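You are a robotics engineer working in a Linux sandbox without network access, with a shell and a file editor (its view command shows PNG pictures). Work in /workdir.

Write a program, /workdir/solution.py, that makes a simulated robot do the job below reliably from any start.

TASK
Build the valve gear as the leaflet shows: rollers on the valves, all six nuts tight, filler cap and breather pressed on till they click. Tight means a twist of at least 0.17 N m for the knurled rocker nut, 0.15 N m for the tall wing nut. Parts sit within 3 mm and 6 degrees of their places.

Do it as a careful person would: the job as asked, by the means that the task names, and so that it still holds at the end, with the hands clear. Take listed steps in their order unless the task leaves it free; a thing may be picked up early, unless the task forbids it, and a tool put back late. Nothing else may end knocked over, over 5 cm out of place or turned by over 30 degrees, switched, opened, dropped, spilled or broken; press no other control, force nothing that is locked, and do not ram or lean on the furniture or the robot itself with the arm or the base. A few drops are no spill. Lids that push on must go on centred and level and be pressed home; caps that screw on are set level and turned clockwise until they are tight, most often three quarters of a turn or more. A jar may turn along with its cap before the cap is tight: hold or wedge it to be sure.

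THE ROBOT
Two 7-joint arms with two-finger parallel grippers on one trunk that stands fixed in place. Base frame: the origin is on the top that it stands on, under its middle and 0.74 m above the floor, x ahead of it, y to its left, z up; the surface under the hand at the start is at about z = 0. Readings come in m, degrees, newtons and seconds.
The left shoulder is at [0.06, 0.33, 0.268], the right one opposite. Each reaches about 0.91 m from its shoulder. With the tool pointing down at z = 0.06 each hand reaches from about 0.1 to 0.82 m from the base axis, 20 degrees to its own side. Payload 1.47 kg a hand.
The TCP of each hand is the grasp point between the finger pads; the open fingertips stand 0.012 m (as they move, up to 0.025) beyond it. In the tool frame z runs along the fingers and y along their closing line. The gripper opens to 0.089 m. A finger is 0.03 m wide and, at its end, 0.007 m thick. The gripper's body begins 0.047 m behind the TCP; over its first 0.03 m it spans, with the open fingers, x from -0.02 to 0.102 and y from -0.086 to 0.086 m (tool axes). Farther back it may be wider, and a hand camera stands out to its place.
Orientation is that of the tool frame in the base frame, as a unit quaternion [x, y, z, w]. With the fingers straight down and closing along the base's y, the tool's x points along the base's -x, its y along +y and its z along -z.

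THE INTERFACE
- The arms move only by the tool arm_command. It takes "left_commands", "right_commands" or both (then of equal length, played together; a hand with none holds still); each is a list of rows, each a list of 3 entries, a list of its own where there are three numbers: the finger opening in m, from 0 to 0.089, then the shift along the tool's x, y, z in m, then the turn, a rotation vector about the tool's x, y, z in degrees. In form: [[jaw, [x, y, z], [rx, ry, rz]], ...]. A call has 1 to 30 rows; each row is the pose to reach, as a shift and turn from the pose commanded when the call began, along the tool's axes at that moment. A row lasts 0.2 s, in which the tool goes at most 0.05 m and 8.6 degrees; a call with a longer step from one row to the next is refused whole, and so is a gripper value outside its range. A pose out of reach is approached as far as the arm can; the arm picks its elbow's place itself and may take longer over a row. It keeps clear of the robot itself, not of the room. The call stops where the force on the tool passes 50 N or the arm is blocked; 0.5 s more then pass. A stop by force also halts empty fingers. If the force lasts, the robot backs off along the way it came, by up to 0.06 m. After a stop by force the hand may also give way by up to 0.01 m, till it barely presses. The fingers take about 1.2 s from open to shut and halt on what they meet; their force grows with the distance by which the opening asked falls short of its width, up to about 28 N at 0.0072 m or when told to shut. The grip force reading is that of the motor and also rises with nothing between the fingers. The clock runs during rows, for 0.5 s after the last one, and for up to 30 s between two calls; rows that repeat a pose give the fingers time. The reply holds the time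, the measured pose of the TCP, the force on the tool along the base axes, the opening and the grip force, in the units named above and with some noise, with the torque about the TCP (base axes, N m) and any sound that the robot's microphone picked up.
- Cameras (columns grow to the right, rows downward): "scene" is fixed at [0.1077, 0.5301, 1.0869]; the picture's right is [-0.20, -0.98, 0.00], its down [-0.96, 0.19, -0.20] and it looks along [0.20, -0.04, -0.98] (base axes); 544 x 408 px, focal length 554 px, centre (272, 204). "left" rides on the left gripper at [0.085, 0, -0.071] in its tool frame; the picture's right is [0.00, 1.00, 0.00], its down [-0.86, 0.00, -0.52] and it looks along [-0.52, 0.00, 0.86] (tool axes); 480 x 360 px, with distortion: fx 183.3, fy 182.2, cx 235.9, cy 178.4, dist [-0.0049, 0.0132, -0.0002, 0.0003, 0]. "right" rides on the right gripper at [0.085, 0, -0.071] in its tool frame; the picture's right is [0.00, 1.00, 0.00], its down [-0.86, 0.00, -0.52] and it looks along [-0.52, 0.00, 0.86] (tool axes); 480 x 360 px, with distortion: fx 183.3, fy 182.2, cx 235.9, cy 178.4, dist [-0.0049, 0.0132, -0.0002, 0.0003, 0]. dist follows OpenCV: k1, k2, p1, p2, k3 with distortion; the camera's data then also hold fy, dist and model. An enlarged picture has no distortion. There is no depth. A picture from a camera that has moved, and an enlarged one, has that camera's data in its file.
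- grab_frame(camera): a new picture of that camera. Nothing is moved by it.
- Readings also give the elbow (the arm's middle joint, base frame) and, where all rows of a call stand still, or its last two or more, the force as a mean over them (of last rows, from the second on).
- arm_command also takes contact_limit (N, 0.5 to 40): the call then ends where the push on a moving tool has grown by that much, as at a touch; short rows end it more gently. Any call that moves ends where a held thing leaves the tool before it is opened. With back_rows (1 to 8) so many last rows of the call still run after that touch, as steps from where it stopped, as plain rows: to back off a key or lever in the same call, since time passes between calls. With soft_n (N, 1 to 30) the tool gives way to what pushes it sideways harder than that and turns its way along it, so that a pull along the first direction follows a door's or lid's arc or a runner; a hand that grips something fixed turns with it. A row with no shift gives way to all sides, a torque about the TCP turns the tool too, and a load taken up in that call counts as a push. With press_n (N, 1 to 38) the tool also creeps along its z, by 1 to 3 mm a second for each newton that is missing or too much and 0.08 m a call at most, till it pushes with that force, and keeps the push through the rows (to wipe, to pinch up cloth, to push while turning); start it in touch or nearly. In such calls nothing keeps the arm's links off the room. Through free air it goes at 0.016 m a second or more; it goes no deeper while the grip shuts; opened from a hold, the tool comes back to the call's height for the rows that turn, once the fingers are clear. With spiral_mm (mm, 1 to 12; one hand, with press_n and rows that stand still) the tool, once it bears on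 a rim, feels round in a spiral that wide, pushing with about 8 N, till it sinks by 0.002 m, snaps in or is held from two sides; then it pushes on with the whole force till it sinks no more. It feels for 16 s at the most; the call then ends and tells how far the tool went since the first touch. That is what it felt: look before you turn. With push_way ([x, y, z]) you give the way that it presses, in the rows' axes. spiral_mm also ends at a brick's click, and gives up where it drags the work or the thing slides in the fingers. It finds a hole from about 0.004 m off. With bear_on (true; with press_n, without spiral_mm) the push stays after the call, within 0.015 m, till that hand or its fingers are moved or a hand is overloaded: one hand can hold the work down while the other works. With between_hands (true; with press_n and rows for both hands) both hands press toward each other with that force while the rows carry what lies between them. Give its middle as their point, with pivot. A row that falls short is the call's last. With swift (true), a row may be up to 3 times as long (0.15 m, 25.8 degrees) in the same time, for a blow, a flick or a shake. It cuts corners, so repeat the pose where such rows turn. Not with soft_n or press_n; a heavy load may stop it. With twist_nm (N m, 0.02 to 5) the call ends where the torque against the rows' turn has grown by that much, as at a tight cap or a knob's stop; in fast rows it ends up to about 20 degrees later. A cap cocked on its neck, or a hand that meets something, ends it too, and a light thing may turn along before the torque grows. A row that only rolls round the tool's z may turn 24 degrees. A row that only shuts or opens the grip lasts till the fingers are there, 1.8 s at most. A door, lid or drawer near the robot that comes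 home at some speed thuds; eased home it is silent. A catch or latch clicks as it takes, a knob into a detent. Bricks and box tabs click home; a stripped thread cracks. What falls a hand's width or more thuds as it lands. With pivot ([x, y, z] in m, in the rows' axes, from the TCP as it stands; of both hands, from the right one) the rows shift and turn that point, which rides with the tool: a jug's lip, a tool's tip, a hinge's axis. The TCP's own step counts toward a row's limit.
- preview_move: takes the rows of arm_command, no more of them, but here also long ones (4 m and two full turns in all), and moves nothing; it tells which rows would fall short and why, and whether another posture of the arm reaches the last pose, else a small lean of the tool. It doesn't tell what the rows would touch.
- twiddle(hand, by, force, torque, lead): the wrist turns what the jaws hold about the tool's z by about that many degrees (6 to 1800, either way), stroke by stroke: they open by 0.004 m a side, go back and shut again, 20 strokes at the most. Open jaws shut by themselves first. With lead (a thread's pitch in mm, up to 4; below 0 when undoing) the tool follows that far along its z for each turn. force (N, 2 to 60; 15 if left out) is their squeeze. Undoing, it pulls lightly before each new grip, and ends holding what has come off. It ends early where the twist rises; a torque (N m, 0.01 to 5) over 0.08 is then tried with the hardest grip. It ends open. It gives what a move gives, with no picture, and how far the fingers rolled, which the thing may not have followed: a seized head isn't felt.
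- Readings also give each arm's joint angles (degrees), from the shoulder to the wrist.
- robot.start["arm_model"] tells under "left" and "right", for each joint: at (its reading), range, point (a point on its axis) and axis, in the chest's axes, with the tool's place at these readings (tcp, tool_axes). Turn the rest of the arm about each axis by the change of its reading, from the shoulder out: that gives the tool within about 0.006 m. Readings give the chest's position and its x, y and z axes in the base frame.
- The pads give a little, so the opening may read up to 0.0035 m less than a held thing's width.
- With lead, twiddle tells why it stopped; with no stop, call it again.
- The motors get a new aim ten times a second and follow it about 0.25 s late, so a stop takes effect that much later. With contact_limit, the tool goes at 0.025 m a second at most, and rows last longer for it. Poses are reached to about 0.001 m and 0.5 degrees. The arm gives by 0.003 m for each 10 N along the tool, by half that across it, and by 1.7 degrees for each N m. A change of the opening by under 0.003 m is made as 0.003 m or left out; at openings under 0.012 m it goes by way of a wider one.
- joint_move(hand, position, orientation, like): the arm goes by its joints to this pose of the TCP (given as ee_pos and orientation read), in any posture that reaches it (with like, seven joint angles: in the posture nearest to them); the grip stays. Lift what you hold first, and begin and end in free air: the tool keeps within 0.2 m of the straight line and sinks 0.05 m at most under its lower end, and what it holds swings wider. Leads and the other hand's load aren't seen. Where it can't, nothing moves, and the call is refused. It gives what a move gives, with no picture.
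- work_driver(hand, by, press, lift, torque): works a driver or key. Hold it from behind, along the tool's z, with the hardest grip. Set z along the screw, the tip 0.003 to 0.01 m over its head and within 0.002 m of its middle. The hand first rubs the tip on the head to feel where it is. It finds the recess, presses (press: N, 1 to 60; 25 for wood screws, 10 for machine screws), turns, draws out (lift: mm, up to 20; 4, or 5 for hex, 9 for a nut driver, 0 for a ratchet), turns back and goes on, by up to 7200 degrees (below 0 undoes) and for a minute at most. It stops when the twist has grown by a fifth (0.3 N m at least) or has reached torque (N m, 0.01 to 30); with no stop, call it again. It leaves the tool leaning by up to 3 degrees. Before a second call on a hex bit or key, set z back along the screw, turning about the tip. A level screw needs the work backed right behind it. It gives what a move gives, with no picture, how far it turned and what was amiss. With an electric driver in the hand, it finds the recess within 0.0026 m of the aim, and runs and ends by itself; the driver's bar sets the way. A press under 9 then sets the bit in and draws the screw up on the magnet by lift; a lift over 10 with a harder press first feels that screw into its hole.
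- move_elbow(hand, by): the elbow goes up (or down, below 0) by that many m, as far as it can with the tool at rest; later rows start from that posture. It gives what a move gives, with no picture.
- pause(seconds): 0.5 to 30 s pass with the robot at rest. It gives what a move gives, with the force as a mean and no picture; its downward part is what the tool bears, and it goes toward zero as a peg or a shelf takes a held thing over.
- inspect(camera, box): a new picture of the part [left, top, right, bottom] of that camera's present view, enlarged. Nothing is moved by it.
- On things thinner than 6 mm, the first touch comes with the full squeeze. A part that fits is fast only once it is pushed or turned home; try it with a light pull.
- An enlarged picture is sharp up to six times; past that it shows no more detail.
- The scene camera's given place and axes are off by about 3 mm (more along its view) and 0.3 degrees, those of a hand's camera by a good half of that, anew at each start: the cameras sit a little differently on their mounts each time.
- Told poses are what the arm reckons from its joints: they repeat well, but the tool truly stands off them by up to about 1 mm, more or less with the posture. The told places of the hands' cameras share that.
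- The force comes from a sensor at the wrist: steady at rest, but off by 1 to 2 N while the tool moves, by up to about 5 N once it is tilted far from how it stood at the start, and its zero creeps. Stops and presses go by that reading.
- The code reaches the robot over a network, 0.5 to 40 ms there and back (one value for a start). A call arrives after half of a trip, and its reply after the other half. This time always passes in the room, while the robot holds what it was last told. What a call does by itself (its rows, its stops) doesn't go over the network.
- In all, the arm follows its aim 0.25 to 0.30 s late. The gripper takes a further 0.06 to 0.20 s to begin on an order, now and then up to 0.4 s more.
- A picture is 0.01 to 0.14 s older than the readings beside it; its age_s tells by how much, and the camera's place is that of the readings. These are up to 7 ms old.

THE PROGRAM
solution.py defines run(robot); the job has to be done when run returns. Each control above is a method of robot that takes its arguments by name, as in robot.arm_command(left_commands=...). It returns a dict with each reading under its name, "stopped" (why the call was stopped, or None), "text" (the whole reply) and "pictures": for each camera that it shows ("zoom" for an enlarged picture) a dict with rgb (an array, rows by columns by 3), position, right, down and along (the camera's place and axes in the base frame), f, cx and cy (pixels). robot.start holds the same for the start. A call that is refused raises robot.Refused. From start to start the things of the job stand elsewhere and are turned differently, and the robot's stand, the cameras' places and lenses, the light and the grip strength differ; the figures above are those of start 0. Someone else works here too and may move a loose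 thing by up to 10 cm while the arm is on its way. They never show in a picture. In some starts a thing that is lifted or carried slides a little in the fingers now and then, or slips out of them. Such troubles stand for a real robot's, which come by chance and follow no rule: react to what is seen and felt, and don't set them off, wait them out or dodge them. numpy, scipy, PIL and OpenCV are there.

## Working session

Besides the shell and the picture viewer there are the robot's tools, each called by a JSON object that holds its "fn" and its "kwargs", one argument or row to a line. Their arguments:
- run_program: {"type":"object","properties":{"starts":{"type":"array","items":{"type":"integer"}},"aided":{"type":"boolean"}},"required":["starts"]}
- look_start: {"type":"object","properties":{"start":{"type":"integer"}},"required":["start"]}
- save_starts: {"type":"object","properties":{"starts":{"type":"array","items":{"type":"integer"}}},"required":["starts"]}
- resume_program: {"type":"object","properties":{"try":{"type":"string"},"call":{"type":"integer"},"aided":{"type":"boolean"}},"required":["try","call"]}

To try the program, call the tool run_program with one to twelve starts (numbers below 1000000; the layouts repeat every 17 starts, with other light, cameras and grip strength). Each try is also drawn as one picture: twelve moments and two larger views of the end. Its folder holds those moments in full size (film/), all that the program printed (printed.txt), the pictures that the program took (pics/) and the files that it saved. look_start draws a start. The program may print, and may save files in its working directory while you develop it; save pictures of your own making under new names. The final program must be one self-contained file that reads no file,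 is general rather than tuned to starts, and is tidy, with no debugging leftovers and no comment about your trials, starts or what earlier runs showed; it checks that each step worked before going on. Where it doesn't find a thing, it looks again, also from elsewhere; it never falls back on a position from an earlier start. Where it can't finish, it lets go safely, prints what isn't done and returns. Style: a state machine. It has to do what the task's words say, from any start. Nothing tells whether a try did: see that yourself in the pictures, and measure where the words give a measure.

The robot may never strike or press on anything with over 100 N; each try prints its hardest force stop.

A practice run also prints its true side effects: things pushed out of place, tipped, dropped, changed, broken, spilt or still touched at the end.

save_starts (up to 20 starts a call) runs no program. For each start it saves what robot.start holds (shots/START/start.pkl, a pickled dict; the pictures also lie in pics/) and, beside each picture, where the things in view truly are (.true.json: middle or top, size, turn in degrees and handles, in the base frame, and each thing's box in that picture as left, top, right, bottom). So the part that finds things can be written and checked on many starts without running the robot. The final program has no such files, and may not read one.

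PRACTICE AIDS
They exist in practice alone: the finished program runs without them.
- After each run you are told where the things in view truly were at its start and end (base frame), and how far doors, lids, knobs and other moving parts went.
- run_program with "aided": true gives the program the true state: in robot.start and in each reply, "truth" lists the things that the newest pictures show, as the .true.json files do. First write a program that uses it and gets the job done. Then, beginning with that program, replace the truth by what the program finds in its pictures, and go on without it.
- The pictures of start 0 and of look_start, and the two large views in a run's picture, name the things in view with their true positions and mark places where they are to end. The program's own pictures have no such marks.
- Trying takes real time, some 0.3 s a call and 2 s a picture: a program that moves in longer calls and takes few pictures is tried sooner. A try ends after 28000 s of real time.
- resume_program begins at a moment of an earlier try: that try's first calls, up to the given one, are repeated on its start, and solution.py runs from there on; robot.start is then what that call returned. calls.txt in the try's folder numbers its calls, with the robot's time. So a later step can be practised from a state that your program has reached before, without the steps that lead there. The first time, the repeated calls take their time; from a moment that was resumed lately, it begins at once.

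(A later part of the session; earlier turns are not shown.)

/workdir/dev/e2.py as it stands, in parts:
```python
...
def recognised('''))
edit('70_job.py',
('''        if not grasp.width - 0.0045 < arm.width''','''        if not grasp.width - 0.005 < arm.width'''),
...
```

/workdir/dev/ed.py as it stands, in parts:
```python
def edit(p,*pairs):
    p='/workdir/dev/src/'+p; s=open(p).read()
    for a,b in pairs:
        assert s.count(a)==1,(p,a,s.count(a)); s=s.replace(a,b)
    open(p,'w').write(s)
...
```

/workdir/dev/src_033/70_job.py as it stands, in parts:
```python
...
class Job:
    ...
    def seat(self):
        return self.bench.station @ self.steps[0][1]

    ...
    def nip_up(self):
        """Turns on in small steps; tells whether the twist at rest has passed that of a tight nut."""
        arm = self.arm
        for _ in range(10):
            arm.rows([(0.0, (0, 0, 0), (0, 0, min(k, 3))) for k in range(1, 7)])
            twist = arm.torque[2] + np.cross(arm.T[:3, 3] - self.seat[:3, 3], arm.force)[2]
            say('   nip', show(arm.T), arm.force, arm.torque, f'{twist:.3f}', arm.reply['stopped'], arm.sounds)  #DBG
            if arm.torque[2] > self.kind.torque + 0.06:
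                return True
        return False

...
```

```bash
cd /workdir; cat dev/src/60_plan.py | grep -v "#DBG"
```

```text
# ---------------------------------------------------------------- choosing how to take a part and put it down

STEEPEST = 58  # how far the tool may lean
MARGINS = ((6, 3, 0.0), (4, 1, 0.4), (2, 0, 1.0))  # the gaps (mm) inside and outside the open fingers, and their cost
OFFSETS = np.array([0, -4, 4, -8, 8, -12, 12, -18, 18, -27, 27, -34, 34]) * MM  # along a grip, from its middle
PITCHES = np.array([tool_down(0, pitch) for pitch in np.arange(0, 360, 11.25)])


@dataclass
class Stance:
    """A pose of the tool at a part, the opening with which the fingers come or go, and how awkward it all is.
    For taking a part: also the tool's pose in the part's frame, the width there, and whether it suits the seat."""
    T: np.ndarray
    opening: float
    cost: float
    G: np.ndarray = None
    width: float = 0.0
    to_seat: bool = False
    doubt: float = 0.0  # the share of the cost that is the grasp's own
    bend: int = 0  # -1 if it is best taken with the wrist flipped
    pull: np.ndarray = None  # for dragging a part: the shift


def lean_of(tools):
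    return np.degrees(np.arccos(np.clip(-tools[..., 2, 2], -1, 1)))


def lifted(tools, heights):
    """Tool poses raised at right angles to their closing lines, so that what is between the pads stays there."""
    up = unit(Z - tools[..., 2:3, 1] * tools[..., :3, 1])
    tools = tools.copy()
    tools[..., :3, 3] += up * np.expand_dims(heights / up[..., 2], -1)
    return tools


def corners(shape, T):
    low, high = shape.cloud.min(0), shape.cloud.max(0)
    return carry(T, list(itertools.product(*zip(low, high))))


def likenesses(kind, T):
    """All poses in which a part stands as it does at T."""
    return [centred(kind.shape, T @ twin @ turned, carry(T, kind.shape.centre))
            for twin in (UPRIGHT, *kind.twins) for turned in (ALL_ROUND if kind.spins else [UPRIGHT])]


def tidied(kind, T):
    """The same pose with the part's z as high as its twins allow and, if it is round, its y level."""
    T = max((centred(kind.shape, T @ twin, carry(T, kind.shape.centre)) for twin in (UPRIGHT, *kind.twins)),
            key=lambda twin: round(twin[2, 2], 3))
    return T @ turn(Z, np.degrees(np.arctan2(-T[2, 1], -T[2, 0]))) if kind.is_round and abs(T[2, 2]) < 0.999 else T


def nearest_likeness(kind, target, T):
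    """The pose, of those in which a part stands as at target, to which it turns least from T."""
    twins = [centred(kind.shape, target @ twin, carry(target, kind.shape.centre)) for twin in (UPRIGHT, *kind.twins)]
    if kind.spins:
        twins = [pose(twin[:3, 3], swung(T[:3, 2], twin[:3, 2])[:3, :3] @ T[:3, :3]) for twin in twins]
    return min(twins, key=lambda twin: span(spin_of(twin @ inverse(T))))


def sits(kind, T, seat):
    """Whether a part at T is in its place."""
    seat, centre = nearest_likeness(kind, seat, T), kind.shape.centre
    return span(carry(T, centre), carry(seat, centre)) < 0.003 and span(spin_of(T @ inverse(seat))) < 6


def is_on_stud(part, seat):
    """Whether a part is a nut that is on the stud of its seat already."""
    return seat is not None and part.kind.torque > 0 and span(part.T[:2, 3], seat[:2, 3]) < 0.003 and tilt_of(part.T) < 12


def lies_on(upper, lower):
    """Whether lifting the lower part would lift the upper one."""
    cloud = carry(upper.T, upper.shape.cloud)
    return any(lower.shape.solids.at(shift(z=z) @ lower.T).distance(cloud).min() < -2 * MM for z in (0.006, 0.014, 0.03))


@lru_cache(maxsize=None)
def faces(shape, grip, way):
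    """Points between the two faces that a grip pinches, and points at which the part is wider than that."""
    frame = pose(np.array(grip.middle) * MM) @ grip.ways[way]
    grid, across = carry(frame, box_of_shifts((50, 0, 50), 1)), frame[:3, 1] * MM
    within, beyond = ([shape.solids.distance(grid + side * (grip.width / 2 + more) * across) < 0 for side in (-1, 1)]
                      for more in (-0.15, 1.3))
    return grid[within[0] & within[1]], np.vstack([grid[beyond[0] | beyond[1]][::3], 10 * Z + 10])


def bite(tools, points, width):
    """For each tool pose, how far inside the pads' outline the innermost of the points lies."""
    x, z = (tools[:, :3, k] @ points.T - (tools[:, :3, k] * tools[:, :3, 3]).sum(1)[:, None] for k in (0, 2))
    return np.minimum(0.015 - np.abs(x), fingertip(width) - z).max(1)


def grasps(part, grip, way, skew, relief):
    """Yields, for each margin, the tool poses at which the pads pinch a part one way, as deep as the things round it
    allow; the same in the frame of the part, which shutting turns by skew; their costs; and the opening."""
    frame, width = part.T @ pose(np.array(grip.middle) * MM) @ grip.ways[way], grip.width * MM
    tools = frame @ PITCHES @ shift(z=grip.depth * MM - fingertip(width))
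    tools = tools[lean_of(tools) < STEEPEST]
    along = min(frame[:3, 0], frame[:3, 2], key=lambda axis: abs(axis[2]))
    pitch = np.degrees(np.arccos(np.minimum(1, np.abs(tools[:, :3, 2] @ frame[:3, :3]).max(1))))
    prior = (grip.cost + np.abs(OFFSETS)[:, None] / 0.015 + lean_of(tools) / 50 + pitch / 80 + abs(skew) / 12).ravel()
    pivots = frame[:3, 3] + np.outer(OFFSETS, along)
    turns = np.repeat([pose(pivot) @ turn(Z, skew) @ pose(-pivot) for pivot in pivots], len(tools), 0)
    nominal = np.concatenate([pose(offset * along) @ tools for offset in OFFSETS])
    pinched, wider = (carry(part.T, points) for points in faces(part.shape, grip, way))
    i = np.nonzero(bite(nominal, pinched, width) > 2 * MM)[0]
    for clearance, leeway, cost in MARGINS:
        opening = min(round(grip.width + 2 * clearance + 0.6 * abs(skew)), 88)
        points = gripper_points(opening, round(grip.width))
        rise = np.maximum(0, relief.rise(turns[i] @ nominal[i], points, leeway) + 0.8 * MM)
        tools = lifted(nominal[i], rise)
        depth, turned = bite(tools, pinched, width), turns[i] @ tools
        inmost = ((corners(part.shape, part.T) - tools[:, None, :3, 3]) @ tools[:, :3, 2:3]).min((1, 2))
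        fine = (depth > 2 * MM) & (bite(tools, wider, width) < -MM) & (inmost > -0.04)
        for height in (0.0, 0.006, 0.015):
            fine[fine] = relief.rise(lifted(turned[fine], height), points, leeway) < 0
        costs = prior[i] + cost + rise / 0.02 + 6 * np.maximum(0, 1 - depth / 0.007) ** 2
        if fine.any():
            yield turned[fine], inverse(part.T) @ tools[fine], costs[fine], opening * MM


def settlings(part, G, width):
    """The ways to let a part go over the bench, squarely or askew, for each tool pose G in the part's frame:
    their costs, the directions in the part's frame that then point up, and the heights of its centre."""
    shape, back, angles = part.shape, -G[:, :3, 2], np.radians(np.arange(0, 85, 12))[:, None]
    own = shape.solids.hulls().reshape(-1, 3) - shape.centre
    hand = carry_all(G, gripper(round(width / MM) + 12, round(width / MM)).hulls().reshape(-1, 3)) - shape.centre
    found, urge = [], 5 * (1 + part.moves)
    for rest, twin in itertools.product(part.kind.rests, (UPRIGHT, *part.kind.twins)):
        up = np.tile((rest @ twin)[2, :3], (len(G), 1))
        up = unit(back * (1, 1, 0) + 1e-6 * X) if part.kind.is_round and abs(rest[2, 2]) < 0.5 else up
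        aside = unit(back - (back * up).sum(1)[:, None] * up + 1e-6 * np.roll(up, 1, 1))
        ups = np.cos(angles) * up[:, None] + np.sin(angles) * aside[:, None]
        height, lean = -(ups @ own.T).min(2), np.degrees(np.arccos(np.clip((ups * back[:, None]).sum(2), -1, 1)))
        drop = np.maximum(0, 1.5 * MM - (ups @ hand.transpose(0, 2, 1)).min(2) - height)
        weight = height + 0.25 * height[:, :1] * np.cos(angles.T)  # how high its weight is, to be on the safe side
        may_topple = np.cumsum(np.diff(weight, append=0) < 0, 1) * angles.T > 0
        cost = (urge * (tilt_of(rest) / 90 + 3 * may_topple) + (np.degrees(angles.T) / 24) ** 2 + drop / 0.003
                + np.abs(height - height[:, :1]) / 0.008 + lean / 100 + 100 * (lean > STEEPEST + 8))
        found.append((cost, ups, height + drop))
    return [np.concatenate(arrays, 1) for arrays in zip(*found)]


def suits_seat(kind, grip, G):
    """Which tool poses in a part's frame leave the tool upright enough to fit the part, or square where it may not lean."""
    lean = np.min([lean_of(twin @ G) for twin in (UPRIGHT, *kind.twins)], 0)
    is_square = (lean < 1) & (np.linalg.norm(G[:, :2, 3] / MM - grip.middle[:2], axis=1) < 1)
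    return (grip.cost < 1) & (lean < kind.slant if kind.slant else is_square)


def easiest(arm, stances, path_of):
    """Yields the stances that the arm can take along a path of poses, the least awkward first."""
    waiting, ready = sorted(stances, key=lambda s: s.cost), []
    while waiting or ready:
        if ready and (not waiting or ready[0].cost < waiting[0].cost + 0.7):
            yield ready.pop(0)
            continue
        batch, waiting = waiting[:32], waiting[32:]
        postures, strains = arm.chain.postures([path_of(s) for s in batch], arm.q, arm.bend)
        for s, cost, q in zip(batch, 0.7 * strains + effort(arm.q, postures, arm.bend), postures):
            s.cost, s.bend = s.cost + cost, -int(q[5] < 0)
        ready = sorted(ready + [s for s, strain in zip(batch, strains) if strain < HARD], key=lambda s: s.cost)


def first_reached(arm, stances):
    return next((s for s in itertools.islice(stances, 40) if arm.reaches(s.T, s.opening)), None)


def like_failed(bench, tools):
    """The cost of tool poses for being like those that have not worked."""
    return sum(2 * np.maximum(0, 1 - np.linalg.norm((tools - failed) * (1, 1, 1, 10), axis=(1, 2)) / 0.6)
               for failed in bench.failed_tools)


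def options(arm, part, relief, to_seat):
    """For each way that the tool can point, the best stances for taking a part to its seat and to a free spot."""
    kind, best = part.kind, {}
    ways = [(grip, k) for grip in kind.grips for k, way in enumerate(grip.ways) if abs(part.T[2] @ way[:, 1]) < 0.5]
    skews = [0] if kind.is_round and abs(part.T[2, 2]) > 0.7 else [0, -15, 15, -30, 30]
    for (grip, way), skew in itertools.product(ways, skews):
        for tools, G, costs, opening in grasps(part, grip, way, skew, relief):
            costs += 2 * np.maximum(0, 1 - arm.chain.off_foot(tools) / 0.02) ** 2
            costs += like_failed(arm.bench, tools)
            routes = {True: costs + 100 * ~(suits_seat(kind, grip, G) & (to_seat and not skew)),
                      False: costs + 3 + settlings(part, G, grip.width * MM)[0].min(1)}
            for (direct, total), i in itertools.product(routes.items(), range(len(tools))):
                key = (grip, direct, *np.round(tools[i, :3, :3], 2).ravel())
                if total[i] < (best[key].cost if key in best else 100):
                    best[key] = Stance(tools[i], opening, total[i], G[i], grip.width * MM, direct, costs[i])
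    return best.values()


def at_part(arm, part, seat, *but):
    """The best stance for taking a part, as if some others were gone: straight to its seat, if one is given, or else
    to a free spot; or None."""
    relief = Relief(arm.bench.solids(part, *but))

    def serving(stances):
        ready = []
        for s in stances:
            while ready and ready[0].cost < s.cost + 0.7:
                yield ready.pop(0)
            there = at_seat(arm, part.kind, seat, s.G, s.width, relief) if s.to_seat else s
            if there:
                s.cost, s.bend = s.cost + s.to_seat * min(0.7 * there.cost, 2.5), there.bend
                ready = sorted(ready + [s], key=lambda s: s.cost)
        yield from ready

    stances = options(arm, part, relief, seat is not None)
    return first_reached(arm, serving(easiest(arm, stances, lambda s: pick_path(part, seat, s.T))))


def pick_path(part, seat, tool):
    """The poses that taking a part leads the tool through; a nut that is on its stud is screwed on from there."""
    strokes = seat_path(part.kind, tool)[2:] if is_on_stud(part, seat) else []
    return [shift(z=0.03) @ lifted(tool, 0.015), tool, *strokes]


def seat_path(kind, tool):
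    """The poses that fitting takes the tool through: over the work, down and, if it has to screw, round and up."""
    strokes = [tool @ turn(Z, a) for a in (60, 120, 180)] + [shift(z=0.03) @ tool @ HALF_TURN]
    return [shift(z=0.07) @ tool, tool] + (strokes if kind.torque else [])


def at_seat(arm, kind, seat, G, width, relief, slack=MM):
    """The best stance for fitting a part that is held at G (the tool's pose in the part's frame), or None."""
    tools, stances = shift(z=kind.fall) @ np.array(likenesses(kind, seat)) @ G, {}
    for clearance, leeway, cost in ((2, 0, 0.9), (4, 0, 0.5), (2, 2, 0.4), (4, 2, 0.0)):
        opening = round(width / MM) + 2 * clearance
        rise = relief.rise(tools, gripper_points(opening, round(width / MM)), kind.leeway + leeway)
        costs = cost + np.maximum(0, rise) / MM
        for i in np.nonzero((rise < slack) & (lean_of(tools) < kind.slant + 4))[0]:
            if i not in stances or costs[i] < stances[i].cost:
                stances[i] = Stance(tools[i], opening * MM, costs[i])
    return next(easiest(arm, stances.values(), lambda s: seat_path(kind, s.T)), None)


def crowding(bench, part, spots):
    """How hard a part would be to take from each spot, for the things round it and the robot itself; and its room."""
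    solids, spots = bench.solids(part), spots * (1, 1, 0)
    room = np.min([solids.distance(spots + height * Z) for height in (0.003, 0.06)], 0) - min(part.shape.reach, 0.05)
    to_foot, to_mast = (np.linalg.norm(spots - place, axis=1) for place in (bench.feet[0], 0))
    return ((np.maximum(0, 0.05 - room) / 0.04) ** 2 + np.maximum(0, 0.23 - to_foot) / 0.05
            + np.maximum(0, 0.22 - to_mast) / 0.05 + np.maximum(0, -spots[:, 1]) / 0.1), room


def free_spots(bench, part, shun):
    """Places on the bare bench and their costs: best near the part and not crowded, but away from those to shun."""
    spots = carry(bench.station, box_of_shifts((200, 280, 0), 10)) * (1, 1, 0)
    costs, room = crowding(bench, part, spots)
    costs += np.linalg.norm(spots - part.centre, axis=1) / 0.4
    costs += sum(3 * np.maximum(0, 1 - np.linalg.norm(spots - place, axis=1) / 0.16) for place in shun)
    chosen, is_open = [], room > -0.01
    while len(chosen) < 24 and is_open.any():
        chosen.append(np.argmin(costs + 100 * ~is_open))
        is_open &= np.linalg.norm(spots - spots[chosen[-1]], axis=1) > 0.025
    return spots[chosen], costs[chosen]


def at_rest(arm, seat, shun):
    """The best stance for letting the part in the fingers go over a free spot, as near to upright as may be; or None.
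    A long part that is bound for a seat has to lie where a leaning hand can take it."""
    part, G, width = arm.load, inverse(arm.hold), round(arm.held_width / MM)
    relief, (spots, spot_costs) = Relief(arm.bench.solids(part)), free_spots(arm.bench, part, shun)
    (costs,), (ups,), (heights,) = settlings(part, G[None], arm.held_width)
    points, stances = np.hstack([gripper_points(width + 12, width), columns(carry(arm.hold, part.shape.cloud[::3]))]), []
    for k in np.argsort(costs)[:12]:
        turns = [centred(part.shape, turned @ swung(ups[k], Z), (heights[k] + MM) * Z) @ G for turned in ALL_ROUND[::2]]
        tools = np.concatenate([pose(spot) @ turns for spot in spots])
        total = costs[k] + np.repeat(spot_costs, len(turns)) + like_failed(arm.bench, tools)
        stances += [Stance(tools[i], (width + 12) * MM, total[i]) for i in np.nonzero(relief.rise(tools, points, 8) < 0)[0]]
    stances = easiest(arm, stances, lambda s: [shift(z=0.06) @ s.T, s.T])
    if seat is None or not part.kind.homes:
        return first_reached(arm, stances)
    tried = []
    for s in itertools.islice(stances, 400):
        if all(span((s.T - other.T) * (1, 1, 1, 10)) > 0.7 for other in tried) and arm.reaches(s.T, s.opening):
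            onward = at_part(arm, replace(part, T=arm.bench.levelled(part.shape, s.T @ arm.hold)), seat, part)
            s.cost += onward.cost if onward else 100
            tried.append(s)
            if len(tried) > 24 or onward and onward.to_seat:
                break
    return min(tried, key=lambda s: s.cost, default=None)


def pulls_into_open(bench, part, relief):
    """The shifts along the bench, the best first, that take a part to a less crowded place and meet nothing."""
    pulls = np.array([(bench.station @ turned)[:3, 0] * (length, length, 0) for turned in ALL_ROUND
                      for length in (0.03, 0.05, 0.08, 0.12, 0.16)])
    costs = crowding(bench, part, part.centre + np.vstack([pulls, np.zeros(3)]))[0]
    costs, found = costs[:-1] + np.linalg.norm(pulls, axis=1) / 0.15 - costs[-1], []
    for pull in pulls[np.argsort(costs)[:np.sum(costs < 0)]]:
        way = np.array([pose(share * pull) @ part.T for share in np.linspace(0, 1, 16)])
        rises = np.maximum(0, relief.rise(way, columns(part.shape.cloud), -2))
        if (rises.max() < rises[0] + 3 * MM and bench.covers(part.centre + [pull + 0.03 * unit(pull)])[0]
                and all(angle(pull, other) > 20 for other in found)):
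            found.append(pull)
    return found


def touches(count=2500):
    """Tool poses, leaning all ways, in which the shut fingertips rest on the origin; and how poor a touch each is."""
    draw = np.random.default_rng(0)
    angles = draw.normal(0, (20, 20, 14), (count, 3)) * (draw.random((count, 3)) < 0.55)
    tools = np.array([tool_down(90 * i + yaw, pitch) @ turn(X, roll) for i, (yaw, pitch, roll) in enumerate(angles)])
    tips = carry_all(tools, np.array([(x, y, fingertip(0)) for x in (-0.013, 0.013) for y in (-0.005, 0.005)]))
    is_low = tips[..., 2:] < tips[..., 2:].min(1, keepdims=True) + MM
    weights = is_low * draw.random((count, 4, 1)) ** 3
    tools[:, :3, 3] = -(tips * weights).sum(1) / weights.sum(1)
    off_middle = np.linalg.norm((tips * is_low).sum(1) / is_low.sum(1) + tools[:, :3, 3], axis=1)
    return tools, lean_of(tools) / 40 + 1 / is_low.sum((1, 2)) + off_middle / 0.012


def at_drag(arm, part):
    """The best stance for setting the shut fingertips on a part and drawing it towards the open; or None."""
    bench, cloud, points = arm.bench, carry(part.T, part.shape.cloud), gripper_points(0, 0)
    relief, own, stances = Relief(bench.solids(part)), Relief(part.shape.solids.at(part.T)), []
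    tips, priors = touches()
    for (rank, pull), ahead in itertools.product(enumerate(pulls_into_open(bench, part, relief)[:4]), (0.35, 0.7, 0, -0.6)):
        over, way = part.centre + ahead * part.shape.reach * unit(pull) + 0.03 * Z, unit(pull)
        tools = pose(cloud[np.linalg.norm(cloud - over, axis=1).argmin()], bench.station[:3, :3]) @ tips
        tools[:, 2, 3] += np.maximum(0, own.rise(tools, points, 0))
        i = np.argsort(priors)
        i = i[relief.rise(tools[i], points, 1) < -MM][:150]
        steps = np.arange(0.006, span(pull) + 0.003, 0.006)
        free, roomy = (np.array([relief.rise(pose(step * way) @ tools[i], points, leeway) < -MM for step in steps])
                       for leeway in (1, 5))
        lengths = 0.006 * free.cumprod(0).sum(0)
        costs = (priors[i] + 0.4 * rank + abs(ahead - 0.35) + 3 * (1 - lengths / span(pull)) - roomy.mean(0)
                 + 2 * np.maximum(0, 1 - arm.chain.off_foot(tools[i]) / 0.02) ** 2 + like_failed(bench, tools[i]))
        stances += [Stance(T, 0.0, cost, pull=length * way) for T, cost, length in zip(tools[i], costs, lengths)
                    if length > 0.02]
    return first_reached(arm, easiest(arm, stances, drag_path))


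def drag_path(stance):
    return [shift(z=0.05) @ stance.T, stance.T, pose(stance.pull) @ stance.T]
```

```bash
cd /workdir/dev; cat > /tmp/e.py <<'EOF'
from ed import *
edit('70_job.py', ("self.seat[:3, 3], arm.force)[2]\n", "self.seat[:3, 3], arm.force)[2]  #DBG\n"))
EOF
PYTHONPATH=. python3 /tmp/e.py; cd ..; python3 dev/build.py final; python3 dev/lint.py; head -20 solution.py; tail -22 solution.py; grep -n "#" solution.py | grep -v "^[0-9]*:# ----" | cut -c1-170; cp solution.py dev/final_034.py
```

```text
unused globals []
unused methods ['get_ready', 'search', 'identify', 'choose', 'measure', 'plan', 'drag', 'pick', 'fit', 'fasten', 'leave', 'slip_out', 'twiddle', 'strokes', 'press', 'check', 'recover', 'finish']
long lines []
"""Builds the valve gear shown on the leaflet.

The hand camera finds every part by fitting its known shape to the edges in the pictures.
A state machine takes the parts in the leaflet's order through: find, pick, fit, fasten, check.
Lengths are in metres and angles in degrees, except in the tables of shapes (millimetres).
"""
import itertools
from collections import Counter
from contextlib import suppress
from dataclasses import dataclass, field, replace
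from enum import Enum, auto
from functools import cached_property, lru_cache

import cv2
import numpy as np
from scipy.spatial.transform import Rotation

cv2.setNumThreads(1)
MM = 0.001
X, Y, Z = np.eye(3)
        self.bench.parts.remove(part)
        self.bench.mirages, self.lost_at, self.part = [], part.centre * (1, 1, 0), None
        for T in catches:
            if span(T[:2, 3], part.T[:2, 3]) < 0.04:
                self.bench.note(Part(part.kind, T, 1.0))

    def finish(self):
        """Puts down whatever is still in the fingers and takes the hand clear of the work."""
        arm = self.arm
        if arm.load:
            with suppress(Trouble):
                self.lay_down()
        if arm.load:
            with suppress(Trouble):
                arm.feel(shift(z=-arm.aim[2, 3]) @ arm.aim, 4, 0.005)
            self.let_go(min(arm.width + 0.012, WIDEST))
        arm.go(raised(arm.aim, 0.25))
        return None


def run(robot):
    Job(robot).run()
338:# A part's frame has its origin in the middle of its underside and z up as it is fitted.
339:# The station's frame is the head's: on the bench under its middle, the pushrods towards +x.
397:BENCH_TOP = ((-0.34, -0.322), (0.36, 0.353))  # the corners (m) of this station's share of the bench
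418:    seats: list  # where such parts are fitted, in the station's frame
419:    entry: float  # how high above its seat it meets the rim of its hole or the tip of its stud
421:    rests: list  # the ways it can lie
422:    leans: tuple  # by how many degrees it may lean on something
423:    twins: tuple = ()  # turns that leave it as it was
425:    homes: list = field(default_factory=list)  # where such parts stand ready, if they have a stand
426:    slant: float = 0.0  # how far the tool may lean from the part's axis while fitting it
427:    fall: float = 0.0  # how far above its seat the fingers have to let go
428:    rolls: tuple = (0,)  # by how many degrees it may tip between the pads
429:    leeway: int = 0  # the gap (mm) that the open fingers keep from other things at the seat
430:    plain: float = 0.5  # the share of its edges that show when it is there
431:    plain_fallen: float = 0.5  # the same when it lies on its side
811:    clarity: float = 1.5  # how plainly it last showed
813:    is_fast: bool = False  # screwed tight or clicked on
816:    moves: int = 0  # how often it was laid down on the way to its seat
841:        self.leaflet = None  # its pose in the station's frame
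842:        self.mirages = []  # places at which a close look showed nothing
843:        self.failed_tools = []  # tool poses at which taking a part or laying it down has failed
1253:    (-40, 60, 0, 48))]) * MM  # points of the tool frame, and how far the arm keeps them from its own foot's axis
1255:                     np.random.default_rng(0).normal(0, (20, 20, 30, 25, 20, 20, 0), (60, 7))])  # joint angles added midway
1256:HARD = 4.0  # the strain from which a posture is not used
1257:ASIDES = [(swing, -back, 0, back / 2, 0, 0, 0) for swing in (0, -45, 45, -90) for back in (0, 35)]  # where else to flip
1277:        self.wall = shift(10.0)  # the wall behind the bench, across its own x; far off till the station is found
1431:        self.load = self.hold = self.held_width = None  # the part in the fingers, its pose in the tool frame, its width
1434:        self.aim, self.opening = self.T, min(self.width, WIDEST)  # what was last commanded
1661:STEEPEST = 58  # how far the tool may lean
1662:MARGINS = ((6, 3, 0.0), (4, 1, 0.4), (2, 0, 1.0))  # the gaps (mm) inside and outside the open fingers, and their cost
1663:OFFSETS = np.array([0, -4, 4, -8, 8, -12, 12, -18, 18, -27, 27, -34, 34]) * MM  # along a grip, from its middle
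1677:    doubt: float = 0.0  # the share of the cost that is the grasp's own
1678:    bend: int = 0  # -1 if it is best taken with the wrist flipped
1679:    pull: np.ndarray = None  # for dragging a part: the shift
1796:        weight = height + 0.25 * height[:, :1] * np.cos(angles.T)  # how high its weight is, to be on the safe side
2019:PATIENCE = 20  # how many setbacks one part may take
2030:        self.to_seat, self.eyes = True, []  # whether the part is bound for its seat; where the bench was searched from
2031:        self.in_way_of = []  # where the parts lie that the chosen one is moved away from
2032:        self.searches = self.setbacks = self.retries = 0  # since a part was last found, fitted, picked
2058:    # -- finding the station and the parts
2214:    # -- taking a part
2357:    # -- fitting a part
2546:    # -- when a step has failed
```

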